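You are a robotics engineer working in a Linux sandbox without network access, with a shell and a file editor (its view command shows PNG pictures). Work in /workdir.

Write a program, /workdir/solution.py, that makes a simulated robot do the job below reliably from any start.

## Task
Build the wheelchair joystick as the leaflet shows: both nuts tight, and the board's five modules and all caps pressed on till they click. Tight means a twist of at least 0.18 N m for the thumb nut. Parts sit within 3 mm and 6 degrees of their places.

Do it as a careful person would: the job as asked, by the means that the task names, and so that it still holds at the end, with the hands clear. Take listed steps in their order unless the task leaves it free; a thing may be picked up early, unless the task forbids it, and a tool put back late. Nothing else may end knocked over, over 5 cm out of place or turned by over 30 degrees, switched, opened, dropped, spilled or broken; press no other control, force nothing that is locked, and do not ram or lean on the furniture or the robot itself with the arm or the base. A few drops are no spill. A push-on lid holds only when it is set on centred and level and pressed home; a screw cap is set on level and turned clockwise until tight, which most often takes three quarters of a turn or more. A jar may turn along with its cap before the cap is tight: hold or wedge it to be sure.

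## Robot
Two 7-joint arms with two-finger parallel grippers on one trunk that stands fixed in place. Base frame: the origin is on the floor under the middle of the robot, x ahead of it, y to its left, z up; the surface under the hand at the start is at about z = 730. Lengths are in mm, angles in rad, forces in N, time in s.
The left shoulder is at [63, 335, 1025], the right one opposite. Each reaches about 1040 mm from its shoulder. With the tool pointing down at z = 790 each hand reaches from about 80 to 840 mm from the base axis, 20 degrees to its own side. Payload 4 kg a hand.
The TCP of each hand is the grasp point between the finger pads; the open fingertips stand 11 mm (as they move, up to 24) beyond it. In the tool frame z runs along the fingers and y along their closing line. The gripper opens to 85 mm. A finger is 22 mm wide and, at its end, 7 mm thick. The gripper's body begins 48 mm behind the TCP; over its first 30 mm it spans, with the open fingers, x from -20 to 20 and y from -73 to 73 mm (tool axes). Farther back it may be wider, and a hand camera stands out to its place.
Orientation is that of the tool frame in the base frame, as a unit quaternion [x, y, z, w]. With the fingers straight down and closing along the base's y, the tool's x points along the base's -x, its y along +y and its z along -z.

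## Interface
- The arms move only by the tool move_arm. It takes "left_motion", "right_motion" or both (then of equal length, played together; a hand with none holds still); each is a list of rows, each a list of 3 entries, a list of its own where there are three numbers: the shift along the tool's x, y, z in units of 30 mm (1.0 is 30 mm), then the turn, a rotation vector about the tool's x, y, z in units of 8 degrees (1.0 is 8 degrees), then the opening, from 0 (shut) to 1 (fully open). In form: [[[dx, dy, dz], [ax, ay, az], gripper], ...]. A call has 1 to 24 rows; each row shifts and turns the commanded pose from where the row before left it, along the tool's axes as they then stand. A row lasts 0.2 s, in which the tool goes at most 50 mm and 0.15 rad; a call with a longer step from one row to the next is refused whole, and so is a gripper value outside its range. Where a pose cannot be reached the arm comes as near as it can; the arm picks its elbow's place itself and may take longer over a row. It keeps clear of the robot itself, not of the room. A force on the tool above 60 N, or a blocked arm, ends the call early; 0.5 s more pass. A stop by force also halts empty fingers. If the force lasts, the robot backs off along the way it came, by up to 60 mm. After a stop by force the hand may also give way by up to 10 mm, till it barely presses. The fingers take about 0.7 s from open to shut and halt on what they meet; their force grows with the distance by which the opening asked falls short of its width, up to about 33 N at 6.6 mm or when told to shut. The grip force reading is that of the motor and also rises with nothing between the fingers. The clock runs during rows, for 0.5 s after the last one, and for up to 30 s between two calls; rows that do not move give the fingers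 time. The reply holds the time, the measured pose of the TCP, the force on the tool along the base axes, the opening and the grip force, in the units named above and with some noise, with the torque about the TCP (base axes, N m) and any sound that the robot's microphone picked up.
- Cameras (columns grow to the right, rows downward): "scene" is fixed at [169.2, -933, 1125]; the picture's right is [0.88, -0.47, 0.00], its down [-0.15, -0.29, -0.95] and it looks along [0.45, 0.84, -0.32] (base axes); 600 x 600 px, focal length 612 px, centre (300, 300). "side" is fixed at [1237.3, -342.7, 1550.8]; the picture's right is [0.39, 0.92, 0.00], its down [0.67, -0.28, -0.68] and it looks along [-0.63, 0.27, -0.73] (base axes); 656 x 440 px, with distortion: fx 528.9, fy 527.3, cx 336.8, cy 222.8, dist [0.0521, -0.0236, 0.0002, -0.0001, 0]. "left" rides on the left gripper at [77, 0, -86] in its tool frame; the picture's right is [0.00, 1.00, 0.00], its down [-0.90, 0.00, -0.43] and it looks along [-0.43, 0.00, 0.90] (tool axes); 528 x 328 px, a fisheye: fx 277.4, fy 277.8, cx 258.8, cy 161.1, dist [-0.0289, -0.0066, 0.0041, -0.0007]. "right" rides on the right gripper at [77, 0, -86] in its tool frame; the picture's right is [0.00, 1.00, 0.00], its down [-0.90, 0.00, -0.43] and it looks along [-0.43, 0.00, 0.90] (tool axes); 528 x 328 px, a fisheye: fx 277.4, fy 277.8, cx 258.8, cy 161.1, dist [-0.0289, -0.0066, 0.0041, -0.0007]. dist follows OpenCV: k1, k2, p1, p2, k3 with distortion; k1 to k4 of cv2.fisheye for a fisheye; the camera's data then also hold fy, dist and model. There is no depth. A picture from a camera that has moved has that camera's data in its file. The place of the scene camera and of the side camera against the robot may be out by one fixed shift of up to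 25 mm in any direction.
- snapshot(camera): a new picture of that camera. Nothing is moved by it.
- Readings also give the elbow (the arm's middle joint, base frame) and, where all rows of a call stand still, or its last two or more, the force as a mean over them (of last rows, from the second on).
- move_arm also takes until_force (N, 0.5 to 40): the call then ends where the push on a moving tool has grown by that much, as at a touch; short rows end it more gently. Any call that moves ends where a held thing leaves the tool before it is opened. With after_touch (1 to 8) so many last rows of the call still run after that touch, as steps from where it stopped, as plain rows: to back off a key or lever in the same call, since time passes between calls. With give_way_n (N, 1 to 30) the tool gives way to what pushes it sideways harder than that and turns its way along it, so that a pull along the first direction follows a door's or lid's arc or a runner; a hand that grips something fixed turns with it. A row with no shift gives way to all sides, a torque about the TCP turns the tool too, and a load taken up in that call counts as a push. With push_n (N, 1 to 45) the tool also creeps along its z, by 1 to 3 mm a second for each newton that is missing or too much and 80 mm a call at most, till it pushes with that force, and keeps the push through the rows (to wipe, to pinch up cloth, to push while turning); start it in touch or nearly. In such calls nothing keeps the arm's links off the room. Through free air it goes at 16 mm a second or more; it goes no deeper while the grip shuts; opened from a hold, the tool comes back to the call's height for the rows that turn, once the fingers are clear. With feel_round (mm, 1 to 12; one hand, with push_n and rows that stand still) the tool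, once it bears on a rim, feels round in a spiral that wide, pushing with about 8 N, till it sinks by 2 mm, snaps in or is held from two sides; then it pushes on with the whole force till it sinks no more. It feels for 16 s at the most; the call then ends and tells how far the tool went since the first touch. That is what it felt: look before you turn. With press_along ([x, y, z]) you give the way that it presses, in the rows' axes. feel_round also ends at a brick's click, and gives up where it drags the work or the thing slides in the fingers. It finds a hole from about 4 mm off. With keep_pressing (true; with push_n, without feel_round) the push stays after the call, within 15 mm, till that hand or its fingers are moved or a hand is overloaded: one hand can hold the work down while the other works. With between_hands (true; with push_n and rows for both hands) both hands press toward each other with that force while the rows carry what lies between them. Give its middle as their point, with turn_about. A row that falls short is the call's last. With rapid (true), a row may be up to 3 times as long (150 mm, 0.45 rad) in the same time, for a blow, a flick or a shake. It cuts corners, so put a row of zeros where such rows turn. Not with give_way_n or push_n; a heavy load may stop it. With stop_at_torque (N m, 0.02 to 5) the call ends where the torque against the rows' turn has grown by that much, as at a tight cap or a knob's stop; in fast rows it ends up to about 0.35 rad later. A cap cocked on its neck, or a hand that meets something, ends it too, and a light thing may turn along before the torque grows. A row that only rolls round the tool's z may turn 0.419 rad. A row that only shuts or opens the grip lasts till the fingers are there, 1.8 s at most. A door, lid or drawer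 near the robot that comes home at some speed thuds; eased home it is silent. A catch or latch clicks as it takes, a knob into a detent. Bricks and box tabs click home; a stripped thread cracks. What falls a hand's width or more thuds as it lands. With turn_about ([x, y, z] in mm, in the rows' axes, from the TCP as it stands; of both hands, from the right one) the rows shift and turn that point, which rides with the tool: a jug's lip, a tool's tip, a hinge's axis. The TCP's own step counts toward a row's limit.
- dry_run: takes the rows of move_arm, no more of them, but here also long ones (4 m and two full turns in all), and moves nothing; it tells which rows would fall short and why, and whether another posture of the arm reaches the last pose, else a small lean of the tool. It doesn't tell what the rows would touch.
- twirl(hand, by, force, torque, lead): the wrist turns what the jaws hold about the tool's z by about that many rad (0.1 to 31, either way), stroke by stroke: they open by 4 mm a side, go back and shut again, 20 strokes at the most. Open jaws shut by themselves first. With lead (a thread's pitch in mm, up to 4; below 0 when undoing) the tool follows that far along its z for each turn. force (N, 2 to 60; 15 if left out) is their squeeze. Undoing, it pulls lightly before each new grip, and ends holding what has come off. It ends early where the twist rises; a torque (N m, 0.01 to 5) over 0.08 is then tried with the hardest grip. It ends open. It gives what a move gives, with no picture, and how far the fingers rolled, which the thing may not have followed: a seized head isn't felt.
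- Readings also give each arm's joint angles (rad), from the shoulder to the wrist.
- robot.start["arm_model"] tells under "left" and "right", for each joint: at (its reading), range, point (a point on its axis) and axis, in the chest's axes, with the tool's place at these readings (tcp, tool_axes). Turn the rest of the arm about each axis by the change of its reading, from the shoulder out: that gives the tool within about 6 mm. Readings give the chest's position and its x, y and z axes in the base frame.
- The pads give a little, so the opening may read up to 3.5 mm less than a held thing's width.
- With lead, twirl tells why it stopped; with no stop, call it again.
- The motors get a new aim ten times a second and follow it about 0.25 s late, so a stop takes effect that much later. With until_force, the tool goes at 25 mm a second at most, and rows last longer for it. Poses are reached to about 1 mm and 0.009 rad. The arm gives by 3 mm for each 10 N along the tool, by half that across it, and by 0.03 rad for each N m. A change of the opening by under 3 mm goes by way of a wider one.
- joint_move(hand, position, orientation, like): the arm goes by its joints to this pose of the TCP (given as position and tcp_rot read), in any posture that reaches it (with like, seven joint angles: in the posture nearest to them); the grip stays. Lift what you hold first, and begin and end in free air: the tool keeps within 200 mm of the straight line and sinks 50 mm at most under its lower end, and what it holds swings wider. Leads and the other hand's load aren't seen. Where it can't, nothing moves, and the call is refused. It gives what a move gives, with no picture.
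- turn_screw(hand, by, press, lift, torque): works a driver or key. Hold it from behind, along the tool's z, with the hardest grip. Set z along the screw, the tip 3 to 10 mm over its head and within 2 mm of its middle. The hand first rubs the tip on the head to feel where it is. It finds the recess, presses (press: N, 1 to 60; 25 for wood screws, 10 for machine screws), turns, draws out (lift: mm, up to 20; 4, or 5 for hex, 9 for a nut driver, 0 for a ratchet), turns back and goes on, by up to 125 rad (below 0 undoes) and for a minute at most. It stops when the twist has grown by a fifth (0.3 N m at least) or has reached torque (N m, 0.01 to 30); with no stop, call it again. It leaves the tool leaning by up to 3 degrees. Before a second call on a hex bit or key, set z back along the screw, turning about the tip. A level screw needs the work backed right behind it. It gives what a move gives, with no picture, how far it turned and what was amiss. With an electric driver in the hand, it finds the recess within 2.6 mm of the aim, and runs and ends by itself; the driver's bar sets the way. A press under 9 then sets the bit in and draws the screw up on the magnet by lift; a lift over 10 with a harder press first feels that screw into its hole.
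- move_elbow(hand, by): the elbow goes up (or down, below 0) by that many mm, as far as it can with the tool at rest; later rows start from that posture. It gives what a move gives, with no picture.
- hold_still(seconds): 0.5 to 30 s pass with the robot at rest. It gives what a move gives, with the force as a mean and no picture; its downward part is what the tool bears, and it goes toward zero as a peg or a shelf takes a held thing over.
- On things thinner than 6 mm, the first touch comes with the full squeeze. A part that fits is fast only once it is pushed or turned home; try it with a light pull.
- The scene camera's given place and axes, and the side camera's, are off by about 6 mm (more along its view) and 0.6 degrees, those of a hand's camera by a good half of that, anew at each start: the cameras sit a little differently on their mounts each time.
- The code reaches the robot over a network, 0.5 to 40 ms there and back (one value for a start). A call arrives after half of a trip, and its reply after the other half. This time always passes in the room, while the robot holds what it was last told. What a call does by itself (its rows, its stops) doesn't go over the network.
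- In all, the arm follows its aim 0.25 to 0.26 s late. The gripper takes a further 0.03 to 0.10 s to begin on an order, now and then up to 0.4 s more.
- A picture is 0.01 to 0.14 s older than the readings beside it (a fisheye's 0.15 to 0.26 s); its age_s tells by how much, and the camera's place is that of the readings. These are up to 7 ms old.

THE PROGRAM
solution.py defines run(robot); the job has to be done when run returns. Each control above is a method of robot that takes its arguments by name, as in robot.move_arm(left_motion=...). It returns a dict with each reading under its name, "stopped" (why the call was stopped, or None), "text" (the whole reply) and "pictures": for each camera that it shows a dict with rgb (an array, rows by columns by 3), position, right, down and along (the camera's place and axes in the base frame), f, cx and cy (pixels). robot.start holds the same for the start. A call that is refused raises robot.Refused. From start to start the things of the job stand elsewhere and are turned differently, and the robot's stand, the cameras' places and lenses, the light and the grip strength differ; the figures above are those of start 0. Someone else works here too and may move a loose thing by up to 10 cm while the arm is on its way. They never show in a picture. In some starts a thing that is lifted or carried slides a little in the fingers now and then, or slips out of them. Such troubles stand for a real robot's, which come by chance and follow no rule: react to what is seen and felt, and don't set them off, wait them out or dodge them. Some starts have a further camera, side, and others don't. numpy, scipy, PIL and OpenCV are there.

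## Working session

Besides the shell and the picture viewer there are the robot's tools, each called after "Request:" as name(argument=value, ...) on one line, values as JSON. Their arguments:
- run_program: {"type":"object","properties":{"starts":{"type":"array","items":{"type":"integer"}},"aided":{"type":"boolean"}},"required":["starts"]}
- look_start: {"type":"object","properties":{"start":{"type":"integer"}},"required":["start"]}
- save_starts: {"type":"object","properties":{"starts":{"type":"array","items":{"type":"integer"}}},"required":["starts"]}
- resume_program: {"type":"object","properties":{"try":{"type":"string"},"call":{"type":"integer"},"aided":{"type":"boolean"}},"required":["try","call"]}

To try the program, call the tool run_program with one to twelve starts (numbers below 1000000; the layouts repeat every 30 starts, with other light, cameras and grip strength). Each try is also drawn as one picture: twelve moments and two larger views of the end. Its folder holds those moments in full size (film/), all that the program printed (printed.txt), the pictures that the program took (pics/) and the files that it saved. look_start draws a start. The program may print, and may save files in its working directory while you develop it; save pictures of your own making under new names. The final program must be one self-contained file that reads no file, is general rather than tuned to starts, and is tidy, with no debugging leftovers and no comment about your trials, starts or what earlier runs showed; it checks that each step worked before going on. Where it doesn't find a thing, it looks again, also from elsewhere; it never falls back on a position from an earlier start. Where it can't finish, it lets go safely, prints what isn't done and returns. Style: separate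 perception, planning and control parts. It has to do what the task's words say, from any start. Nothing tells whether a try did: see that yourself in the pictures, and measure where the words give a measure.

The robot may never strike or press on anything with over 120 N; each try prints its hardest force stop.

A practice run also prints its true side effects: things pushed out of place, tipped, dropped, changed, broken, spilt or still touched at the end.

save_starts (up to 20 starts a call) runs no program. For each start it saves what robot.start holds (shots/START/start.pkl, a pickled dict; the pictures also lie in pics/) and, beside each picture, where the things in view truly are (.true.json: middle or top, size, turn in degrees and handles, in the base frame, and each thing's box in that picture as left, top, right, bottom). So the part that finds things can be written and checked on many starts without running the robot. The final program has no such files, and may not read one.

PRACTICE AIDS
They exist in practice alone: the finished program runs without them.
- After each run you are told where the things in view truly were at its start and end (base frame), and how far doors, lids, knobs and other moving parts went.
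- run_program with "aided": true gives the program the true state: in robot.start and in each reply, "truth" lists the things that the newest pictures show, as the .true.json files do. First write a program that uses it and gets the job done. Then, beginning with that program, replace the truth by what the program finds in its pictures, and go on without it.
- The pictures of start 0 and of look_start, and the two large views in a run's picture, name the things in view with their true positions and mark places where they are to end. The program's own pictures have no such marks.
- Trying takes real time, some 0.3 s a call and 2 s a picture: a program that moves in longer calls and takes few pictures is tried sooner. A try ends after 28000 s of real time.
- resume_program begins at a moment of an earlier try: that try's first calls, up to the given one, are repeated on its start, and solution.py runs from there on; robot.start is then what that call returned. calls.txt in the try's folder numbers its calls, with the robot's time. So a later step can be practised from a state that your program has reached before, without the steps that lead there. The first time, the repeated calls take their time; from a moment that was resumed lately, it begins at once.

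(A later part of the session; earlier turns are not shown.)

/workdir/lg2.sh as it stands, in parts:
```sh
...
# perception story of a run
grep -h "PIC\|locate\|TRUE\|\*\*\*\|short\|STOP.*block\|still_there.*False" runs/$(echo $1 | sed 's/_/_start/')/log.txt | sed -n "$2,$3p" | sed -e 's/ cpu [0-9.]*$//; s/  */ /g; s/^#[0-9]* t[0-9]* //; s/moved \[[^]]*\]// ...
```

Request:
run_program(starts=[60,62,64,66,69,73,75,76,79,80,83,87])

```text
start 60: the program ran to its end; ended at 1353 s after 650 calls; force stops 0; side effects: none; picture: runs/019_start60/film.png
truly, at the start (base frame, mm): joystick base middle [645.0, -92.0, 760.0], turned -4.0 degrees; stick unit middle [445.0, -74.0, 777.0], turned 95.0 degrees; centring cone middle [611.0, -250.0, 736.0], turned -3.0 degrees; stick gaiter middle [779.0, -460.0, 745.0], turned 114.0 degrees; gaiter ring middle [563.0, -326.0, 735.0], turned 33.0 degrees; goalpost handle middle [590.0, -530.0, 748.0], turned 86.0 degrees; circuit board middle [597.0, 217.0, 748.0], turned -97.0 degrees; joystick cover middle [725.0, 162.0, 752.0], turned -94.0 degrees; handle cap middle [641.0, -420.0, 739.0], turned -87.0 degrees; plug-in fuse middle [643.0, 317.0, 739.0], turned 146.0 degrees; radio module middle [782.0, 385.0, 740.0], turned -128.0 degrees; buzzer middle [420.0, 280.0, 738.0], turned 16.0 degrees; relay middle [519.0, 70.0, 739.0], turned -83.0 degrees; display middle [604.0, 13.0, 744.0], turned 96.0 degrees; thumb nut middle [503.0, -21.0, 737.0], turned -95.0 degrees; thumb nut middle [429.0, -169.0, 737.0], turned -159.0 degrees
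truly, at the end (base frame, mm): joystick base middle [588.0, -142.0, 760.0], turned 24.0 degrees; stick unit middle [538.0, -165.0, 787.0], turned 24.0 degrees; centring cone middle [539.0, -165.0, 768.0], turned 7.0 degrees; stick gaiter middle [538.0, -165.0, 793.0], turned -56.0 degrees; gaiter ring middle [538.0, -164.0, 786.0], turned 42.0 degrees; goalpost handle middle [539.0, -165.0, 829.0], turned -155.0 degrees; circuit board middle [617.0, -129.0, 752.0], turned 25.0 degrees; joystick cover middle [588.0, -141.0, 762.0], turned 24.0 degrees; handle cap middle [538.0, -165.0, 832.0], turned -63.0 degrees; plug-in fuse middle [649.0, -114.0, 761.0], turned 25.0 degrees; radio module middle [663.0, -107.0, 762.0], turned -155.0 degrees; buzzer middle [630.0, -122.0, 759.0], turned -94.0 degrees; relay middle [608.0, -133.0, 761.0], turned -154.0 degrees; display middle [584.0, -144.0, 765.0], turned 25.0 degrees; thumb nut middle [681.0, -100.0, 785.0], turned -139.0 degrees; thumb nut middle [495.0, -183.0, 785.0], turned 158.0 degrees
Fitted the stick unit.
Fitted the centring cone.
Fitted the circuit board.
Fitted the buzzer.
Fitted the fuse.
Fitted the radio module.
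Fitted the display.
Fitted the relay.
Fitted the cover.
Fitted the first thumb nut.
Fitted the second thumb nut.
Fitted the blue cap.
Fitted the red cap.
Fitted the green cap.
Fitted the yellow cap.
Fitted the gaiter.
Fitted the gaiter ring.
Fitted the handle.
Fitted the handle cap.
The joystick is built.
time 1353 calls 650 pics 110 cpu 210

start 62: the program ran to its end; ended at 694 s after 252 calls; force stops 0; side effects: none; picture: runs/019_start62/film.png
truly, at the start (base frame, mm): joystick base middle [650.0, -119.0, 760.0], turned -93.0 degrees; stick unit middle [515.0, -28.0, 777.0], turned 135.0 degrees; centring cone middle [728.0, -80.0, 736.0], turned 85.0 degrees; stick gaiter middle [451.0, -185.0, 745.0], turned -57.0 degrees; gaiter ring middle [599.0, -457.0, 735.0], turned -90.0 degrees; goalpost handle middle [438.0, -480.0, 748.0], turned 115.0 degrees; circuit board middle [547.0, 190.0, 748.0], turned -86.0 degrees; joystick cover middle [656.0, 146.0, 752.0], turned -84.0 degrees; handle cap middle [713.0, -368.0, 739.0], turned 87.0 degrees; plug-in fuse middle [402.0, 403.0, 739.0], turned 20.0 degrees; radio module middle [741.0, 100.0, 740.0], turned -80.0 degrees; buzzer middle [586.0, 17.0, 738.0], turned -175.0 degrees; relay middle [512.0, 288.0, 739.0], turned 124.0 degrees; display middle [475.0, 99.0, 744.0], turned 166.0 degrees; thumb nut middle [498.0, -258.0, 737.0], turned 50.0 degrees; thumb nut middle [544.0, -363.0, 737.0], turned 8.0 degrees
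truly, at the end (base frame, mm): joystick base middle [650.0, -119.0, 760.0], turned -93.0 degrees; stick unit middle [652.0, -65.0, 787.0], turned 177.0 degrees; centring cone middle [653.0, -65.0, 768.0], turned 8.0 degrees; stick gaiter middle [451.0, -185.0, 745.0], turned -57.0 degrees; gaiter ring middle [599.0, -457.0, 735.0], turned -90.0 degrees; goalpost handle middle [438.0, -480.0, 748.0], turned 115.0 degrees; circuit board middle [641.0, -149.0, 756.0], turned -85.0 degrees; joystick cover middle [656.0, 146.0, 752.0], turned -84.0 degrees; handle cap middle [713.0, -368.0, 739.0], turned 87.0 degrees; plug-in fuse middle [402.0, 403.0, 739.0], turned 20.0 degrees; radio module middle [741.0, 100.0, 740.0], turned -80.0 degrees; buzzer middle [586.0, 17.0, 738.0], turned -175.0 degrees; relay middle [512.0, 288.0, 739.0], turned 124.0 degrees; display middle [475.0, 99.0, 744.0], turned 166.0 degrees; thumb nut middle [498.0, -258.0, 737.0], turned 50.0 degrees; thumb nut middle [544.0, -363.0, 737.0], turned 8.0 degrees
Fitted the stick unit.
Setback: the fingers did not shut on the centring cone.
Fitted the centring cone.
Setback: the circuit board slipped out of the fingers.
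Setback: the circuit board slipped out of the fingers.
Setback: the circuit board has been moved.
Setback: the right arm fell short.
Setback: the right arm fell short.
Setback: the right arm fell short.
Setback: the right arm fell short.
Setback: the right arm fell short.
Setback: the right arm fell short.
Setback: the right arm fell short.
Setback: the right arm fell short.
Setback: the right arm fell short.
Stopped: the circuit board could not be fitted. Not fitted: circuit board, buzzer, fuse, radio module, display, relay, cover, first thumb nut, second thumb nut, blue cap, red cap, green cap, yellow cap, gaiter, gaiter ring, handle, handle cap.
time 694 calls 252 pics 73 cpu 271

start 64: the program ran to its end; ended at 1219 s after 568 calls; force stops 0; side effects: none; picture: runs/019_start64/film.png
truly, at the start (base frame, mm): joystick base middle [583.0, -76.0, 760.0], turned 59.0 degrees; stick unit middle [432.0, -78.0, 777.0], turned -35.0 degrees; centring cone middle [469.0, 268.0, 736.0], turned -170.0 degrees; stick gaiter middle [762.0, -279.0, 745.0], turned -91.0 degrees; gaiter ring middle [704.0, -360.0, 735.0], turned 61.0 degrees; goalpost handle middle [875.0, -297.0, 748.0], turned 120.0 degrees; circuit board middle [609.0, 273.0, 748.0], turned -77.0 degrees; joystick cover middle [842.0, 285.0, 752.0], turned 15.0 degrees; handle cap middle [753.0, 8.0, 739.0], turned -14.0 degrees; plug-in fuse middle [397.0, 166.0, 739.0], turned -18.0 degrees; radio module middle [614.0, 387.0, 740.0], turned 34.0 degrees; buzzer middle [563.0, 104.0, 738.0], turned 116.0 degrees; relay middle [613.0, 174.0, 739.0], turned -39.0 degrees; display middle [659.0, 395.0, 744.0], turned 125.0 degrees; thumb nut middle [439.0, -17.0, 737.0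], turned 50.0 degrees; thumb nut middle [654.0, -240.0, 737.0], turned 26.0 degrees
truly, at the end (base frame, mm): joystick base middle [583.0, -77.0, 760.0], turned 58.0 degrees; stick unit middle [555.0, -124.0, 787.0], turned -122.0 degrees; centring cone middle [556.0, -124.0, 768.0], turned 158.0 degrees; stick gaiter middle [555.0, -124.0, 793.0], turned -62.0 degrees; gaiter ring middle [555.0, -125.0, 786.0], turned 88.0 degrees; goalpost handle middle [555.0, -124.0, 829.0], turned -122.0 degrees; circuit board middle [600.0, -51.0, 752.0], turned 58.0 degrees; joystick cover middle [585.0, -77.0, 762.0], turned 58.0 degrees; handle cap middle [555.0, -124.0, 832.0], turned 105.0 degrees; plug-in fuse middle [619.0, -20.0, 761.0], turned 58.0 degrees; radio module middle [627.0, -7.0, 762.0], turned 58.0 degrees; buzzer middle [608.0, -38.0, 759.0], turned 99.0 degrees; relay middle [595.0, -59.0, 761.0], turned -122.0 degrees; display middle [581.0, -81.0, 765.0], turned 58.0 degrees; thumb nut middle [637.0, 9.0, 785.0], turned 71.0 degrees; thumb nut middle [530.0, -164.0, 785.0], turned 3.0 degrees
Fitted the stick unit.
Fitted the centring cone.
Fitted the circuit board.
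Fitted the buzzer.
Fitted the fuse.
Fitted the radio module.
Fitted the display.
Fitted the relay.
Fitted the cover.
Fitted the first thumb nut.
Fitted the second thumb nut.
Fitted the blue cap.
Fitted the red cap.
Fitted the green cap.
Fitted the yellow cap.
Fitted the gaiter.
Fitted the gaiter ring.
Fitted the handle.
Fitted the handle cap.
The joystick is built.
time 1218 calls 568 pics 95 cpu 202

start 66: the program ran to its end; ended at 1219 s after 597 calls; force stops 0; side effects: none; picture: runs/019_start66/film.png
truly, at the start (base frame, mm): joystick base middle [515.0, -170.0, 760.0], turned -82.0 degrees; stick unit middle [459.0, 226.0, 777.0], turned 12.0 degrees; centring cone middle [396.0, -119.0, 736.0], turned 6.0 degrees; stick gaiter middle [408.0, -274.0, 745.0], turned -173.0 degrees; gaiter ring middle [400.0, -182.0, 735.0], turned -99.0 degrees; goalpost handle middle [475.0, -468.0, 748.0], turned 87.0 degrees; circuit board middle [516.0, 81.0, 748.0], turned -82.0 degrees; joystick cover middle [657.0, 137.0, 752.0], turned -87.0 degrees; handle cap middle [550.0, -335.0, 739.0], turned 5.0 degrees; plug-in fuse middle [376.0, -47.0, 739.0], turned 67.0 degrees; radio module middle [453.0, 278.0, 740.0], turned -94.0 degrees; buzzer middle [566.0, 255.0, 738.0], turned -70.0 degrees; relay middle [746.0, 162.0, 739.0], turned -114.0 degrees; display middle [399.0, 24.0, 744.0], turned 67.0 degrees; thumb nut middle [669.0, -628.0, 737.0], turned 97.0 degrees; thumb nut middle [633.0, -263.0, 737.0], turned 37.0 degrees
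truly, at the end (base frame, mm): joystick base middle [512.0, -172.0, 760.0], turned -83.0 degrees; stick unit middle [506.0, -126.0, 790.0], turned 7.0 degrees; centring cone middle [506.0, -121.0, 772.0], turned 7.0 degrees; stick gaiter middle [519.0, -89.0, 792.0], turned 34.0 degrees; gaiter ring middle [400.0, -182.0, 735.0], turned -99.0 degrees; goalpost handle middle [475.0, -468.0, 748.0], turned 87.0 degrees; circuit board middle [515.0, -204.0, 752.0], turned -83.0 degrees; joystick cover middle [512.0, -172.0, 762.0], turned -83.0 degrees; handle cap middle [550.0, -335.0, 739.0], turned 5.0 degrees; plug-in fuse middle [520.0, -239.0, 761.0], turned 97.0 degrees; radio module middle [522.0, -255.0, 762.0], turned -83.0 degrees; buzzer middle [517.0, -219.0, 759.0], turned -123.0 degrees; relay middle [514.0, -194.0, 761.0], turned -83.0 degrees; display middle [511.0, -168.0, 765.0], turned 96.0 degrees; thumb nut middle [524.0, -273.0, 785.0], turned 125.0 degrees; thumb nut middle [500.0, -71.0, 785.0], turned 9.0 degrees
Fitted the stick unit.
Fitted the centring cone.
Fitted the circuit board.
Setback: the buzzer is not between the fingers.
Setback: the buzzer has been moved.
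Fitted the buzzer.
Fitted the fuse.
Fitted the radio module.
Fitted the display.
Fitted the relay.
Fitted the cover.
Fitted the first thumb nut.
Fitted the second thumb nut.
Fitted the blue cap.
Fitted the red cap.
Fitted the green cap.
Fitted the yellow cap.
Setback: the gaiter shifted in the fingers.
Setback: the gaiter slipped out of the fingers.
Setback: the gaiter has been moved.
Setback: the gaiter has been moved.
Setback: the gaiter has been moved.
Setback: the right arm fell short.
Setback: the right arm fell short.
Setback: the right arm fell short.
Setback: the right arm fell short.
Setback: the right arm fell short.
Setback: the right arm fell short.
Setback: the right arm fell short.
Stopped: the gaiter could not be fitted. Not fitted: gaiter, gaiter ring, handle, handle cap.
time 1219 calls 597 pics 103 cpu 196

start 69: the program ran to its end; ended at 1241 s after 583 calls; force stops 0; side effects: none; picture: runs/019_start69/film.png
truly, at the start (base frame, mm): joystick base middle [450.0, 65.0, 760.0], turned 124.0 degrees; stick unit middle [312.0, 72.0, 777.0], turned 59.0 degrees; centring cone middle [607.0, 34.0, 736.0], turned -77.0 degrees; stick gaiter middle [543.0, -102.0, 745.0], turned 92.0 degrees; gaiter ring middle [464.0, -405.0, 735.0], turned -86.0 degrees; goalpost handle middle [620.0, -174.0, 748.0], turned 34.0 degrees; circuit board middle [392.0, 374.0, 748.0], turned -68.0 degrees; joystick cover middle [743.0, 373.0, 752.0], turned -176.0 degrees; handle cap middle [409.0, -116.0, 739.0], turned 90.0 degrees; plug-in fuse middle [466.0, 520.0, 739.0], turned 56.0 degrees; radio module middle [363.0, 206.0, 740.0], turned 112.0 degrees; buzzer middle [305.0, 306.0, 738.0], turned 21.0 degrees; relay middle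 [385.0, 247.0, 739.0], turned -138.0 degrees; display middle [437.0, 242.0, 744.0], turned -39.0 degrees; thumb nut middle [680.0, 99.0, 737.0], turned -58.0 degrees; thumb nut middle [629.0, 105.0, 737.0], turned 161.0 degrees
truly, at the end (base frame, mm): joystick base middle [446.0, 66.0, 760.0], turned 121.0 degrees; stick unit middle [474.0, 19.0, 787.0], turned 31.0 degrees; centring cone middle [474.0, 19.0, 768.0], turned -75.0 degrees; stick gaiter middle [475.0, 19.0, 793.0], turned 123.0 degrees; gaiter ring middle [475.0, 19.0, 786.0], turned -70.0 degrees; goalpost handle middle [473.0, 19.0, 829.0], turned 122.0 degrees; circuit board middle [429.0, 93.0, 752.0], turned 121.0 degrees; joystick cover middle [446.0, 65.0, 762.0], turned 121.0 degrees; handle cap middle [474.0, 19.0, 832.0], turned 92.0 degrees; plug-in fuse middle [410.0, 124.0, 761.0], turned -60.0 degrees; radio module middle [402.0, 137.0, 762.0], turned -59.0 degrees; buzzer middle [421.0, 106.0, 759.0], turned -8.0 degrees; relay middle [434.0, 84.0, 761.0], turned 121.0 degrees; display middle [448.0, 62.0, 765.0], turned -58.0 degrees; thumb nut middle [393.0, 153.0, 785.0], turned -76.0 degrees; thumb nut middle [499.0, -22.0, 785.0], turned 126.0 degrees
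Fitted the stick unit.
Fitted the centring cone.
Fitted the circuit board.
Fitted the buzzer.
Fitted the fuse.
Fitted the radio module.
Fitted the display.
Fitted the relay.
Fitted the cover.
Fitted the first thumb nut.
Fitted the second thumb nut.
Fitted the blue cap.
Fitted the red cap.
Fitted the green cap.
Fitted the yellow cap.
Fitted the gaiter.
Fitted the gaiter ring.
Fitted the handle.
Fitted the handle cap.
The joystick is built.
time 1241 calls 583 pics 101 cpu 200

start 73: the program ran to its end; ended at 1341 s after 604 calls; force stops 0; side effects: none; picture: runs/019_start73/film.png
truly, at the start (base frame, mm): joystick base middle [492.0, 12.0, 760.0], turned -82.0 degrees; stick unit middle [408.0, 242.0, 777.0], turned 139.0 degrees; centring cone middle [645.0, 202.0, 736.0], turned -170.0 degrees; stick gaiter middle [590.0, -124.0, 745.0], turned 14.0 degrees; gaiter ring middle [389.0, -33.0, 735.0], turned -117.0 degrees; goalpost handle middle [516.0, -307.0, 748.0], turned -99.0 degrees; circuit board middle [400.0, 359.0, 748.0], turned -60.0 degrees; joystick cover middle [616.0, 361.0, 752.0], turned -81.0 degrees; handle cap middle [406.0, -161.0, 739.0], turned 47.0 degrees; plug-in fuse middle [583.0, 209.0, 739.0], turned 109.0 degrees; radio module middle [509.0, 431.0, 740.0], turned -41.0 degrees; buzzer middle [482.0, 480.0, 738.0], turned -42.0 degrees; relay middle [344.0, 221.0, 739.0], turned -147.0 degrees; display middle [367.0, 499.0, 744.0], turned 83.0 degrees; thumb nut middle [589.0, -205.0, 737.0], turned 100.0 degrees; thumb nut middle [639.0, -222.0, 737.0], turned 83.0 degrees
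truly, at the end (base frame, mm): joystick base middle [492.0, 8.0, 760.0], turned -83.0 degrees; stick unit middle [485.0, 62.0, 787.0], turned 97.0 degrees; centring cone middle [485.0, 62.0, 768.0], turned 168.0 degrees; stick gaiter middle [485.0, 62.0, 793.0], turned 51.0 degrees; gaiter ring middle [486.0, 61.0, 786.0], turned -110.0 degrees; goalpost handle middle [485.0, 62.0, 829.0], turned -83.0 degrees; circuit board middle [496.0, -24.0, 752.0], turned -83.0 degrees; joystick cover middle [493.0, 7.0, 762.0], turned -83.0 degrees; handle cap middle [485.0, 62.0, 832.0], turned 70.0 degrees; plug-in fuse middle [500.0, -60.0, 761.0], turned 96.0 degrees; radio module middle [502.0, -75.0, 762.0], turned -83.0 degrees; buzzer middle [498.0, -39.0, 759.0], turned -96.0 degrees; relay middle [495.0, -14.0, 761.0], turned 96.0 degrees; display middle [492.0, 12.0, 765.0], turned 97.0 degrees; thumb nut middle [504.0, -93.0, 785.0], turned 114.0 degrees; thumb nut middle [480.0, 110.0, 785.0], turned 118.0 degrees
Fitted the stick unit.
Fitted the centring cone.
Fitted the circuit board.
Fitted the buzzer.
Fitted the fuse.
Fitted the radio module.
Fitted the display.
Fitted the relay.
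Fitted the cover.
Fitted the first thumb nut.
Fitted the second thumb nut.
Fitted the blue cap.
Fitted the red cap.
Fitted the green cap.
Fitted the yellow cap.
Fitted the gaiter.
Fitted the gaiter ring.
Fitted the handle.
Fitted the handle cap.
The joystick is built.
time 1341 calls 604 pics 89 cpu 184

start 75: the program ran to its end; ended at 1614 s after 738 calls; force stops 0; side effects: none; picture: runs/019_start75/film.png
truly, at the start (base frame, mm): joystick base middle [562.0, -78.0, 760.0], turned 10.0 degrees; stick unit middle [352.0, -9.0, 777.0], turned 177.0 degrees; centring cone middle [417.0, 290.0, 736.0], turned 166.0 degrees; stick gaiter middle [469.0, -595.0, 745.0], turned 20.0 degrees; gaiter ring middle [528.0, -290.0, 735.0], turned 3.0 degrees; goalpost handle middle [488.0, -206.0, 748.0], turned 119.0 degrees; circuit board middle [518.0, 168.0, 748.0], turned -78.0 degrees; joystick cover middle [630.0, 156.0, 752.0], turned -100.0 degrees; handle cap middle [770.0, -403.0, 739.0], turned -164.0 degrees; plug-in fuse middle [397.0, 55.0, 739.0], turned 0.0 degrees; radio module middle [367.0, 328.0, 740.0], turned 137.0 degrees; buzzer middle [459.0, 13.0, 738.0], turned -71.0 degrees; relay middle [427.0, 124.0, 739.0], turned -70.0 degrees; display middle [390.0, 193.0, 744.0], turned 92.0 degrees; thumb nut middle [595.0, -212.0, 737.0], turned -17.0 degrees; thumb nut middle [358.0, -181.0, 737.0], turned 94.0 degrees
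truly, at the end (base frame, mm): joystick base middle [556.0, -81.0, 760.0], turned 8.0 degrees; stick unit middle [502.0, -89.0, 787.0], turned -172.0 degrees; centring cone middle [502.0, -89.0, 768.0], turned 129.0 degrees; stick gaiter middle [502.0, -89.0, 793.0], turned 89.0 degrees; gaiter ring middle [503.0, -88.0, 786.0], turned 27.0 degrees; goalpost handle middle [503.0, -90.0, 829.0], turned -171.0 degrees; circuit board middle [587.0, -76.0, 752.0], turned 8.0 degrees; joystick cover middle [557.0, -81.0, 762.0], turned 9.0 degrees; handle cap middle [502.0, -89.0, 832.0], turned -111.0 degrees; plug-in fuse middle [623.0, -71.0, 761.0], turned 7.0 degrees; radio module middle [638.0, -68.0, 762.0], turned 8.0 degrees; buzzer middle [602.0, -74.0, 759.0], turned -95.0 degrees; relay middle [577.0, -77.0, 761.0], turned 9.0 degrees; display middle [551.0, -81.0, 765.0], turned 9.0 degrees; thumb nut middle [657.0, -66.0, 785.0], turned -25.0 degrees; thumb nut middle [455.0, -96.0, 785.0], turned 77.0 degrees
Fitted the stick unit.
Setback: the fingers did not shut on the centring cone.
Fitted the centring cone.
Fitted the circuit board.
Setback: the buzzer is not between the fingers.
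Setback: the buzzer has been moved.
Fitted the buzzer.
Fitted the fuse.
Fitted the radio module.
Fitted the display.
Fitted the relay.
Fitted the cover.
Fitted the first thumb nut.
Fitted the second thumb nut.
Fitted the blue cap.
Fitted the red cap.
Fitted the green cap.
Fitted the yellow cap.
Fitted the gaiter.
Fitted the gaiter ring.
Fitted the handle.
Fitted the handle cap.
The joystick is built.
time 1614 calls 738 pics 99 cpu 207

start 76: the program ran to its end; ended at 1107 s after 548 calls; force stops 0; side effects: none; picture: runs/019_start76/film.png
truly, at the start (base frame, mm): joystick base middle [422.0, -101.0, 760.0], turned 172.0 degrees; stick unit middle [326.0, 302.0, 777.0], turned 100.0 degrees; centring cone middle [383.0, 99.0, 736.0], turned 20.0 degrees; stick gaiter middle [590.0, 74.0, 745.0], turned -50.0 degrees; gaiter ring middle [654.0, -245.0, 735.0], turned 163.0 degrees; goalpost handle middle [482.0, -342.0, 748.0], turned -54.0 degrees; circuit board middle [429.0, 311.0, 748.0], turned -91.0 degrees; joystick cover middle [561.0, 300.0, 752.0], turned 78.0 degrees; handle cap middle [266.0, -243.0, 739.0], turned -166.0 degrees; plug-in fuse middle [454.0, 18.0, 739.0], turned -116.0 degrees; radio module middle [341.0, 119.0, 740.0], turned 101.0 degrees; buzzer middle [417.0, 462.0, 738.0], turned 140.0 degrees; relay middle [358.0, 154.0, 739.0], turned -178.0 degrees; display middle [526.0, 140.0, 744.0], turned 92.0 degrees; thumb nut middle [413.0, -7.0, 737.0], turned -175.0 degrees; thumb nut middle [636.0, -388.0, 737.0], turned -113.0 degrees
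truly, at the end (base frame, mm): joystick base middle [423.0, -102.0, 760.0], turned 171.0 degrees; stick unit middle [478.0, -110.0, 787.0], turned 81.0 degrees; centring cone middle [477.0, -110.0, 768.0], turned 11.0 degrees; stick gaiter middle [477.0, -110.0, 793.0], turned -60.0 degrees; gaiter ring middle [477.0, -110.0, 786.0], turned -175.0 degrees; goalpost handle middle [477.0, -111.0, 829.0], turned -9.0 degrees; circuit board middle [391.0, -97.0, 752.0], turned 171.0 degrees; joystick cover middle [424.0, -102.0, 762.0], turned 172.0 degrees; handle cap middle [478.0, -110.0, 832.0], turned -144.0 degrees; plug-in fuse middle [356.0, -92.0, 762.0], turned 171.0 degrees; radio module middle [341.0, -89.0, 762.0], turned -9.0 degrees; buzzer middle [377.0, -95.0, 759.0], turned 56.0 degrees; relay middle [401.0, -99.0, 761.0], turned 171.0 degrees; display middle [427.0, -103.0, 765.0], turned -9.0 degrees; thumb nut middle [523.0, -117.0, 785.0], turned 120.0 degrees; thumb nut middle [322.0, -86.0, 785.0], turned -58.0 degrees
Fitted the stick unit.
Fitted the centring cone.
Fitted the circuit board.
Setback: the buzzer is not between the fingers.
Setback: the buzzer has been moved.
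Fitted the buzzer.
Fitted the fuse.
Fitted the radio module.
Fitted the display.
Fitted the relay.
Fitted the cover.
Fitted the first thumb nut.
Fitted the second thumb nut.
Fitted the blue cap.
Fitted the red cap.
Fitted the green cap.
Fitted the yellow cap.
Fitted the gaiter.
Fitted the gaiter ring.
Fitted the handle.
Setback: the handle cap has been moved.
Fitted the handle cap.
The joystick is built.
time 1107 calls 548 pics 102 cpu 192

start 79: the program ran to its end; ended at 1193 s after 559 calls; force stops 0; side effects: none; picture: runs/019_start79/film.png
truly, at the start (base frame, mm): joystick base middle [466.0, 79.0, 760.0], turned 6.0 degrees; stick unit middle [460.0, 174.0, 777.0], turned 158.0 degrees; centring cone middle [277.0, 7.0, 736.0], turned 64.0 degrees; stick gaiter middle [349.0, -196.0, 745.0], turned -108.0 degrees; gaiter ring middle [561.0, -43.0, 735.0], turned -148.0 degrees; goalpost handle middle [311.0, -312.0, 748.0], turned -80.0 degrees; circuit board middle [340.0, 304.0, 748.0], turned -81.0 degrees; joystick cover middle [562.0, 264.0, 752.0], turned -87.0 degrees; handle cap middle [553.0, -481.0, 739.0], turned -160.0 degrees; plug-in fuse middle [409.0, 254.0, 739.0], turned -111.0 degrees; radio module middle [584.0, 421.0, 740.0], turned 163.0 degrees; buzzer middle [249.0, 339.0, 738.0], turned 145.0 degrees; relay middle [261.0, 258.0, 739.0], turned -24.0 degrees; display middle [361.0, 432.0, 744.0], turned 139.0 degrees; thumb nut middle [428.0, -321.0, 737.0], turned -85.0 degrees; thumb nut middle [330.0, -104.0, 737.0], turned -165.0 degrees
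truly, at the end (base frame, mm): joystick base middle [465.0, 78.0, 760.0], turned 6.0 degrees; stick unit middle [411.0, 73.0, 787.0], turned 96.0 degrees; centring cone middle [411.0, 73.0, 768.0], turned 84.0 degrees; stick gaiter middle [411.0, 73.0, 793.0], turned -87.0 degrees; gaiter ring middle [410.0, 72.0, 786.0], turned -141.0 degrees; goalpost handle middle [411.0, 72.0, 829.0], turned -174.0 degrees; circuit board middle [497.0, 81.0, 752.0], turned 6.0 degrees; joystick cover middle [465.0, 79.0, 762.0], turned 6.0 degrees; handle cap middle [411.0, 73.0, 832.0], turned -93.0 degrees; plug-in fuse middle [533.0, 84.0, 761.0], turned -175.0 degrees; radio module middle [548.0, 86.0, 762.0], turned -174.0 degrees; buzzer middle [512.0, 82.0, 759.0], turned -105.0 degrees; relay middle [487.0, 80.0, 761.0], turned 6.0 degrees; display middle [461.0, 77.0, 765.0], turned 6.0 degrees; thumb nut middle [566.0, 88.0, 785.0], turned -56.0 degrees; thumb nut middle [363.0, 68.0, 785.0], turned 135.0 degrees
Fitted the stick unit.
Fitted the centring cone.
Fitted the circuit board.
Fitted the buzzer.
Fitted the fuse.
Fitted the radio module.
Fitted the display.
Fitted the relay.
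Fitted the cover.
Fitted the first thumb nut.
Fitted the second thumb nut.
Fitted the blue cap.
Fitted the red cap.
Fitted the green cap.
Fitted the yellow cap.
Fitted the gaiter.
Fitted the gaiter ring.
Fitted the handle.
Fitted the handle cap.
The joystick is built.
time 1193 calls 559 pics 93 cpu 195

start 80: the program ran to its end; ended at 1093 s after 529 calls; force stops 0; side effects: none; picture: runs/019_start80/film.png
truly, at the start (base frame, mm): joystick base middle [414.0, -137.0, 760.0], turned 26.0 degrees; stick unit middle [455.0, 91.0, 777.0], turned 116.0 degrees; centring cone middle [296.0, 3.0, 736.0], turned -169.0 degrees; stick gaiter middle [543.0, -290.0, 745.0], turned -99.0 degrees; gaiter ring middle [653.0, -335.0, 735.0], turned 7.0 degrees; goalpost handle middle [617.0, -496.0, 748.0], turned 40.0 degrees; circuit board middle [347.0, 115.0, 748.0], turned -105.0 degrees; joystick cover middle [570.0, 170.0, 752.0], turned -92.0 degrees; handle cap middle [428.0, -311.0, 739.0], turned 163.0 degrees; plug-in fuse middle [278.0, 87.0, 739.0], turned -166.0 degrees; radio module middle [665.0, 286.0, 740.0], turned -112.0 degrees; buzzer middle [418.0, 203.0, 738.0], turned -107.0 degrees; relay middle [277.0, 245.0, 739.0], turned -6.0 degrees; display middle [483.0, 226.0, 744.0], turned 73.0 degrees; thumb nut middle [584.0, -144.0, 737.0], turned 154.0 degrees; thumb nut middle [262.0, -318.0, 737.0], turned -31.0 degrees
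truly, at the end (base frame, mm): joystick base middle [414.0, -137.0, 760.0], turned 26.0 degrees; stick unit middle [364.0, -161.0, 787.0], turned 115.0 degrees; centring cone middle [364.0, -161.0, 768.0], turned 82.0 degrees; stick gaiter middle [364.0, -161.0, 793.0], turned -88.0 degrees; gaiter ring middle [364.0, -160.0, 786.0], turned 47.0 degrees; goalpost handle middle [364.0, -160.0, 829.0], turned 25.0 degrees; circuit board middle [444.0, -124.0, 752.0], turned 25.0 degrees; joystick cover middle [415.0, -137.0, 762.0], turned 26.0 degrees; handle cap middle [364.0, -161.0, 832.0], turned -171.0 degrees; plug-in fuse middle [476.0, -108.0, 761.0], turned -156.0 degrees; radio module middle [490.0, -101.0, 762.0], turned -155.0 degrees; buzzer middle [457.0, -117.0, 759.0], turned -142.0 degrees; relay middle [435.0, -128.0, 761.0], turned 25.0 degrees; display middle [411.0, -139.0, 765.0], turned 25.0 degrees; thumb nut middle [506.0, -93.0, 785.0], turned 113.0 degrees; thumb nut middle [322.0, -181.0, 785.0], turned -102.0 degrees
Fitted the stick unit.
Fitted the centring cone.
Fitted the circuit board.
Fitted the buzzer.
Fitted the fuse.
Fitted the radio module.
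Fitted the display.
Fitted the relay.
Fitted the cover.
Fitted the first thumb nut.
Fitted the second thumb nut.
Fitted the blue cap.
Fitted the red cap.
Fitted the green cap.
Fitted the yellow cap.
Fitted the gaiter.
Fitted the gaiter ring.
Fitted the handle.
Fitted the handle cap.
The joystick is built.
time 1092 calls 529 pics 91 cpu 187

start 83: the program ran to its end; ended at 1172 s after 565 calls; force stops 0; side effects: none; picture: runs/019_start83/film.png
truly, at the start (base frame, mm): joystick base middle [564.0, 22.0, 760.0], turned -88.0 degrees; stick unit middle [756.0, 374.0, 777.0], turned 12.0 degrees; centring cone middle [447.0, 299.0, 736.0], turned 123.0 degrees; stick gaiter middle [486.0, -166.0, 745.0], turned -54.0 degrees; gaiter ring middle [506.0, -284.0, 735.0], turned -27.0 degrees; goalpost handle middle [704.0, -403.0, 748.0], turned -117.0 degrees; circuit board middle [544.0, 338.0, 748.0], turned -78.0 degrees; joystick cover middle [677.0, 189.0, 752.0], turned -84.0 degrees; handle cap middle [556.0, -349.0, 739.0], turned 0.0 degrees; plug-in fuse middle [378.0, 28.0, 739.0], turned 68.0 degrees; radio module middle [579.0, 208.0, 740.0], turned 65.0 degrees; buzzer middle [453.0, 374.0, 738.0], turned -142.0 degrees; relay middle [397.0, 154.0, 739.0], turned -38.0 degrees; display middle [503.0, 183.0, 744.0], turned 128.0 degrees; thumb nut middle [606.0, -203.0, 737.0], turned 41.0 degrees; thumb nut middle [703.0, -211.0, 737.0], turned 8.0 degrees
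truly, at the end (base frame, mm): joystick base middle [562.0, 21.0, 760.0], turned -89.0 degrees; stick unit middle [561.0, 76.0, 787.0], turned 1.0 degrees; centring cone middle [561.0, 76.0, 768.0], turned 94.0 degrees; stick gaiter middle [562.0, 76.0, 793.0], turned -69.0 degrees; gaiter ring middle [562.0, 76.0, 786.0], turned -27.0 degrees; goalpost handle middle [560.0, 77.0, 829.0], turned -89.0 degrees; circuit board middle [563.0, -10.0, 752.0], turned -89.0 degrees; joystick cover middle [561.0, 20.0, 762.0], turned -89.0 degrees; handle cap middle [561.0, 76.0, 832.0], turned 46.0 degrees; plug-in fuse middle [564.0, -46.0, 761.0], turned 90.0 degrees; radio module middle [564.0, -62.0, 762.0], turned 91.0 degrees; buzzer middle [563.0, -25.0, 759.0], turned 174.0 degrees; relay middle [563.0, 0.0, 761.0], turned -89.0 degrees; display middle [562.0, 25.0, 765.0], turned 92.0 degrees; thumb nut middle [564.0, -81.0, 785.0], turned 67.0 degrees; thumb nut middle [560.0, 123.0, 785.0], turned -13.0 degrees
Fitted the stick unit.
Fitted the centring cone.
Fitted the circuit board.
Fitted the buzzer.
Fitted the fuse.
Fitted the radio module.
Setback: the display slipped out of the fingers.
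Fitted the display.
Fitted the relay.
Setback: the cover slipped out of the fingers.
Setback: the cover slipped out of the fingers.
Fitted the cover.
Fitted the first thumb nut.
Fitted the second thumb nut.
Fitted the blue cap.
Fitted the red cap.
Fitted the green cap.
Fitted the yellow cap.
Fitted the gaiter.
Fitted the gaiter ring.
Fitted the handle.
Fitted the handle cap.
The joystick is built.
time 1172 calls 565 pics 98 cpu 206

start 87: the program ran to its end; ended at 436 s after 155 calls; force stops 0; side effects: none; picture: runs/019_start87/film.png
truly, at the start (base frame, mm): joystick base middle [604.0, 98.0, 760.0], turned 4.0 degrees; stick unit middle [469.0, -19.0, 777.0], turned -53.0 degrees; centring cone middle [765.0, 149.0, 736.0], turned 82.0 degrees; stick gaiter middle [548.0, -133.0, 745.0], turned -18.0 degrees; gaiter ring middle [844.0, -332.0, 735.0], turned -170.0 degrees; goalpost handle middle [564.0, -357.0, 748.0], turned -148.0 degrees; circuit board middle [623.0, 355.0, 748.0], turned -70.0 degrees; joystick cover middle [841.0, 393.0, 752.0], turned -15.0 degrees; handle cap middle [421.0, -191.0, 739.0], turned 161.0 degrees; plug-in fuse middle [478.0, 240.0, 739.0], turned 84.0 degrees; radio module middle [567.0, 226.0, 740.0], turned -163.0 degrees; buzzer middle [661.0, 522.0, 738.0], turned 1.0 degrees; relay middle [424.0, 441.0, 739.0], turned 24.0 degrees; display middle [537.0, 339.0, 744.0], turned 118.0 degrees; thumb nut middle [467.0, -236.0, 737.0], turned -32.0 degrees; thumb nut middle [429.0, -133.0, 737.0], turned 132.0 degrees
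truly, at the end (base frame, mm): joystick base middle [604.0, 98.0, 760.0], turned 4.0 degrees; stick unit middle [549.0, 93.0, 787.0], turned 4.0 degrees; centring cone middle [548.0, 94.0, 768.0], turned -21.0 degrees; stick gaiter middle [548.0, -133.0, 745.0], turned -18.0 degrees; gaiter ring middle [844.0, -332.0, 735.0], turned -170.0 degrees; goalpost handle middle [564.0, -357.0, 748.0], turned -148.0 degrees; circuit board middle [637.0, 93.0, 758.0], turned -1.0 degrees; joystick cover middle [841.0, 393.0, 752.0], turned -15.0 degrees; handle cap middle [421.0, -191.0, 739.0], turned 161.0 degrees; plug-in fuse middle [478.0, 240.0, 739.0], turned 84.0 degrees; radio module middle [567.0, 226.0, 740.0], turned -163.0 degrees; buzzer middle [661.0, 522.0, 738.0], turned 1.0 degrees; relay middle [424.0, 441.0, 739.0], turned 24.0 degrees; display middle [537.0, 339.0, 744.0], turned 118.0 degrees; thumb nut middle [467.0, -236.0, 737.0], turned -32.0 degrees; thumb nut middle [429.0, -133.0, 737.0], turned 132.0 degrees
Fitted the stick unit.
Fitted the centring cone.
Setback: the circuit board slipped out of the fingers.
Stopped: the circuit board was not found. Not fitted: circuit board, buzzer, fuse, radio module, display, relay, cover, first thumb nut, second thumb nut, blue cap, red cap, green cap, yellow cap, gaiter, gaiter ring, handle, handle cap.
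time 436 calls 155 pics 53 cpu 181
```

```bash
cd /workdir; export OMP_NUM_THREADS=1 OPENBLAS_NUM_THREADS=1; show(){ n=$(grep -n "$2" runs/019_start$1/log.txt | head -1 | cut -d: -f1); sed -n $((n-$3)),$((n+$4))p runs/019_start$1/log.txt | sed 's/<genexpr>//; s/ cpu [0-9.]*$//' | cut -c1-190; }; show 87 slipped 8 12; echo; show 66 "gaiter shifted" 6 62
```

```text
   > still_there circuit board True score 0.84 off [-0.2 -0.2]
#87 t199 l pick.set_opening. r2  p[623.5 356.2 763.0] e[0.6 0.5 1.2] y1.91 w46.4 F[0.2 -0.1 1.3] Tz0.00  
#88 t200 l pick.move. r3  p[622.4 356.0 785.6] e[-1.1 -0.2 0.6] y1.91 w46.4 F[-0.2 0.0 -0.3] Tz0.01  
#89 t204 l fit.seat.aim.travel.move. r15  p[629.6 193.6 810.3] e[0.7 0.1 -0.4] y-3.08 w46.4 F[-0.0 -0.2 0.2] Tz-0.01  
#90 t204 PIC 24 left fit.seat.aim.look
   > locate base [603.8 97.7 730.0] yaw 4.3 lean 0.0 moved [0.3 0.5] 
   > measure_seat circuit board off [0.00 0.00 0.00] [635.7 100.0 748.2] yaw 4.3 lean 0.0
#91 t207 l fit.seat.travel.move. r9  p[634.0 98.7 831.5] e[-1.4 -1.3 -1.4] y-3.07 w0.0 F[0.0 0.5 0.3] Tz-0.01 STOP stopped in row 9 (left hand): the held thing left the tool; the commanded p
*** Setback: the circuit board slipped out of the fingers.
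#92 t208 l recover.set_opening. r1  p[634.1 98.9 831.6] e[-1.3 -1.1 -1.3] y-3.07 w0.0 F[0.3 0.0 0.0] Tz-0.02  
#93 t209 l recover.withdraw.move. r5  p[632.7 99.1 862.8] e[-1.3 0.4 1.2] y-3.07 w0.0 F[0.1 0.2 0.1] Tz0.00  
#94 t210 l seek.look_round.travel.move. r2  p[633.0 100.2 891.1] e[0.3 1.1 -0.3] y-3.07 w0.0 F[0.4 -0.4 -0.2] Tz0.00  
#95 t212 l seek.look_round.travel.move. r6  p[635.1 98.5 918.9] e[1.1 -0.2 -1.1] y3.14 w85.2 F[-0.0 0.2 -0.0] Tz-0.02  
#96 t212 PIC 25 left seek.look_round.look
   > search logerr TypeError('<lambda>() takes 4 positional arguments but 5 were given')
#97 t222 l seek.look_round.travel.move. r24  p[633.5 98.0 920.2] e[-0.5 -0.7 0.2] y0.53 w85.2 F[-0.1 -0.2 -0.1] Tz0.01  
#98 t222 PIC 26 left seek.look_round.look
   > search logerr TypeError('<lambda>() takes 4 positional arguments but 5 were given')
#99 t230 l seek.park.travel.move. r14  p[397.3 521.0 979.7] e[-2.7 1.0 -0.3] y2.20 w85.2 F[-1.2 -0.8 0.6] Tz0.00  
#100 t232 l seek.overview.travel.move. r10  p[542.9 417.8 1063.3] e[2.9 -2.2 3.3] y1.57 w85.2 F[0.5 -0.2 -0.0] Tz0.00  
#101 t232 PIC 27 left seek.overview.look

#504 t1035 r fit.seat.settle.move. r3  p[506.5 -114.6 873.1] e[-0.5 0.3 0.7] y2.46 w34.2 F[0.1 0.0 -0.2] Tz0.04  
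#505 t1036 r fit.seat.settle.move. r3  p[507.2 -115.5 872.2] e[0.2 -0.6 -0.2] y2.46 w34.2 F[-0.1 0.2 -0.1] Tz0.02  
#506 t1040 r fit.seat.lower.advance. r24 until_force=2.5 p[508.1 -115.3 837.8] y2.46 w34.2 F[0.9 -0.2 -0.7] Tz0.00 STOP stopped in row 15 (right hand): the force on the tool changed by as mu
#507 t1041 r fit.seat.lower.push.advance. r24 until_force=5 p[507.9 -114.8 837.1] y2.46 w34.2 F[0.2 -1.0 -1.1] Tz0.02 STOP stopped in row 4 (right hand): the force on the tool changed by as 
#508 t1060 r fit.seat.lower.feel_in. r2 push_n=8 feel_round=5 p[509.2 -120.3 808.8] e[1.1 -5.0 8.4] y2.49 w33.8 F[-0.4 -0.1 7.0] Tz-0.01  
#509 t1062 r fit.seat.withdraw.move. r7  p[505.9 -127.6 865.4] e[-2.6 -6.0 -5.5] y2.48 w31.6 F[0.1 -0.3 0.2] Tz-0.01  
*** Setback: the gaiter shifted in the fingers.
#510 t1063 r recover.withdraw.move. r4  p[506.6 -127.1 880.3] e[0.7 0.4 -0.1] y2.48 w31.6 F[0.2 -0.1 0.5] Tz-0.02  
#511 t1070 r recover.set_down.travel.move. r11  p[590.2 -120.6 788.1] e[0.6 -0.6 -0.7] y3.14 w31.6 F[0.1 -0.1 -0.8] Tz0.03  
#512 t1072 r recover.set_down.advance. r13 until_force=3 p[589.2 -120.7 766.5] y3.14 w31.6 F[-1.0 0.5 0.5] Tz-0.03 STOP stopped in row 9 (right hand): the force on the tool changed by as muc
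#513 t1074 r recover.set_down.let_go.set_opening. r2  p[589.8 -121.7 766.0] y3.14 w48.3 F[0.1 -0.0 -0.1] Tz-0.02  
#514 t1075 r recover.set_down.withdraw.move. r6  p[589.0 -120.6 827.1] e[-0.9 1.3 1.1] y3.14 w48.3 F[0.1 0.0 0.4] Tz0.00  
#515 t1076 r seek.look_round.travel.move. r2  p[588.7 -121.0 860.3] e[-0.3 -0.4 2.2] y3.14 w48.3 F[0.4 0.5 1.5] Tz0.01  
#516 t1078 r seek.look_round.travel.move. r7  p[590.8 -120.6 918.9] e[0.8 -0.6 -1.1] y3.14 w85.2 F[-0.1 0.0 0.1] Tz0.00  
#517 t1078 PIC 85 right seek.look_round.look
   > search logerr TypeError('<lambda>() takes 4 positional arguments but 5 were given')
   > plan_transfer gaiter right cost 0.0 open 48.9 
#518 t1081 r pick.travel.move. r1  p[590.8 -120.6 918.9] e[0.0 0.0 0.0] y3.14 w85.2 F[-0.2 -0.2 -0.3] Tz-0.03  
#519 t1084 r pick.travel.move. r8  p[591.8 -123.1 819.4] e[1.4 -1.6 1.5] y-2.61 w49.5 F[-0.0 -0.0 -0.2] Tz-0.02  
#520 t1084 PIC 86 right pick.look
   > locate gaiter [590.1 -121.2 730.0] yaw -0.0 lean 0.0 moved [-0.3 0.3] 
   > review []
   > plan_transfer gaiter right cost 0.0 open 48.9 
#521 t1088 r pick.travel.move. r5  p[589.3 -119.1 787.5] e[-0.8 2.1 -0.4] y-2.61 w49.5 F[0.1 0.0 -0.8] Tz0.00  
#522 t1089 r pick.advance. r6 until_force=4 p[588.7 -120.9 758.9] e[-1.4 0.3 -2.0] y-2.62 w49.5 F[-0.7 0.0 1.0] Tz0.03  
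#523 t1091 r pick.move. r4  p[590.6 -121.8 758.1] e[0.5 -0.6 0.2] y-2.61 w49.5 F[0.1 0.1 -0.0] Tz0.04  
#524 t1091 PIC 87 right pick.look
   > still_there gaiter True score 0.98 off [-0.3 -0.1]
#525 t1092 r pick.set_opening. r2  p[590.7 -121.9 758.3] e[0.6 -0.7 0.4] y-2.61 w35.1 F[0.1 0.3 0.5] Tz0.01  
#526 t1093 r pick.move. r2  p[590.7 -121.6 780.4] e[0.0 0.3 0.1] y-2.61 w35.1 F[-0.5 0.3 0.1] Tz-0.01  
#527 t1098 r fit.seat.aim.travel.move. r13  p[480.5 -146.2 883.6] e[-0.1 1.6 -0.3] y-2.25 w35.1 F[-0.1 -0.1 -0.2] Tz-0.03  
#528 t1098 PIC 88 right fit.seat.aim.look
   > locate base [512.4 -172.1 730.0] yaw -83.1 lean 0.0 moved [-0.5 -2.3] 
   > measure_seat gaiter off [-0.20 0.32 -0.00] [506.1 -117.2 777.6] yaw -83.1 lean 0.5
#529 t1100 r fit.seat.travel.move. r6  p[506.3 -117.3 886.9] e[-0.4 -0.6 0.6] y-2.23 w35.1 F[0.1 0.1 -0.0] Tz0.03  
#530 t1101 r fit.seat.advance. r4 until_force=4 p[506.4 -117.1 870.2] e[-0.2 -0.3 -1.5] y-2.23 w35.1 F[0.1 0.2 -0.6] Tz0.03  
#531 t1103 r fit.seat.lower.advance. r24 until_force=2.5 p[507.9 -116.9 864.0] y-2.23 w35.1 F[-0.2 -0.4 0.7] Tz-0.02 STOP stopped in row 4 (right hand): the force on the tool changed by as m
#532 t1104 r fit.seat.lower.push.advance. r24 until_force=5 p[508.3 -116.6 863.2] y-2.23 w34.4 F[-0.2 -0.6 -0.3] Tz-0.01 STOP stopped in row 5 (right hand): the force on the tool changed by 
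#533 t1107 r fit.seat.lower.feel_in. r2 push_n=8 feel_round=5 p[507.8 -117.8 852.1] y-2.23 w0.1 F[0.2 -0.2 4.9] Tz-0.02 STOP stopped in row 2 (right hand): the held thing left the tool; the 
*** Setback: the gaiter slipped out of the fingers.
#534 t1108 r recover.set_opening. r1  p[507.8 -117.7 852.2] y-2.23 w8.1 F[0.2 0.1 0.1] Tz-0.01  
#535 t1110 r recover.withdraw.move. r5  p[506.2 -117.1 881.4] e[-1.5 0.4 -0.8] y-2.23 w8.1 F[-0.1 -0.1 0.1] Tz-0.04  
#536 t1110 r seek.look_round.travel.move. r1  p[506.8 -117.4 892.9] e[0.6 -0.3 -1.4] y-2.23 w8.1 F[0.6 -0.5 0.6] Tz0.00  
#537 t1112 r seek.look_round.travel.move. r7  p[509.5 -118.3 921.3] e[1.7 -0.5 1.3] y-2.62 w85.3 F[0.1 -0.2 0.0] Tz0.02  
#538 t1112 PIC 89 right seek.look_round.look
   > search logerr TypeError('<lambda>() takes 4 positional arguments but 5 were given')
   > plan_transfer gaiter right cost 0.0 open 48.9 
#539 t1115 r pick.travel.move. r1  p[509.5 -118.3 921.2] e[0.0 0.0 -0.1] y-2.62 w85.3 F[0.2 0.1 0.2] Tz0.03  
#540 t1118 r pick.travel.move. r12  p[316.9 -26.5 820.3] e[-0.4 -0.7 2.4] y-1.57 w49.3 F[0.2 -0.3 -0.3] Tz-0.03  
#541 t1118 PIC 90 right pick.look
   > locate gaiter None moved  
   > review []
*** Setback: the gaiter has been moved.
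#542 t1119 r recover.set_opening. r1  p[317.0 -26.5 820.5] e[-0.3 -0.7 2.6] y-1.57 w56.9 F[-0.2 0.0 0.2] Tz0.00  
#543 t1121 r recover.withdraw.move. r5  p[317.3 -25.9 850.9] e[0.3 0.7 0.4] y-1.57 w56.9 F[0.3 -0.3 0.2] Tz-0.02  
#544 t1122 r seek.look_round.travel.move. r1  p[316.6 -25.7 867.7] e[-0.7 0.2 -0.5] y-1.57 w56.9 F[-0.9 0.3 -0.1] Tz0.03  
#545 t1124 r seek.look_round.travel.move. r8  p[317.1 -25.4 919.6] e[-0.2 0.4 -0.4] y-2.10 w85.4 F[0.3 -0.3 0.1] Tz0.02  
#546 t1124 PIC 91 right seek.look_round.look
   > search logerr TypeError('<lambda>() takes 4 positional arguments but 5 were given')
   > plan_transfer gaiter left cost 0.0 open 48.9 
#547 t1129 r pick.use.park.travel.move. r15  p[400.5 -519.4 978.7] e[0.5 0.6 -1.3] y-2.20 w85.4 F[0.1 -0.9 0.0] Tz0.00  
#548 t1130 l pick.travel.move. r1  p[398.3 523.1 975.7] e[-0.1 0.0 0.0] y2.19 w74.6 F[-0.1 -0.0 -0.0] Tz0.01  
#549 t1134 l pick.travel.move. r20  p[170.1 -86.7 819.7] e[-1.2 0.8 1.8] y0.53 w49.3 F[-0.1 -0.5 -0.6] Tz0.03  
#550 t1134 PIC 92 left pick.look
   > locate gaiter None moved  
   > review []
*** Setback: the gaiter has been moved.
#551 t1136 l recover.set_opening. r1  p[170.1 -86.6 819.8] e[-1.2 0.9 1.9] y0.53 w57.3 F[-0.1 -0.2 0.2] Tz0.00  
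#552 t1137 l recover.withdraw.move. r5  p[172.9 -85.7 848.8] e[2.8 1.0 -1.0] y0.53 w57.3 F[0.0 0.3 0.0] Tz0.01  
```

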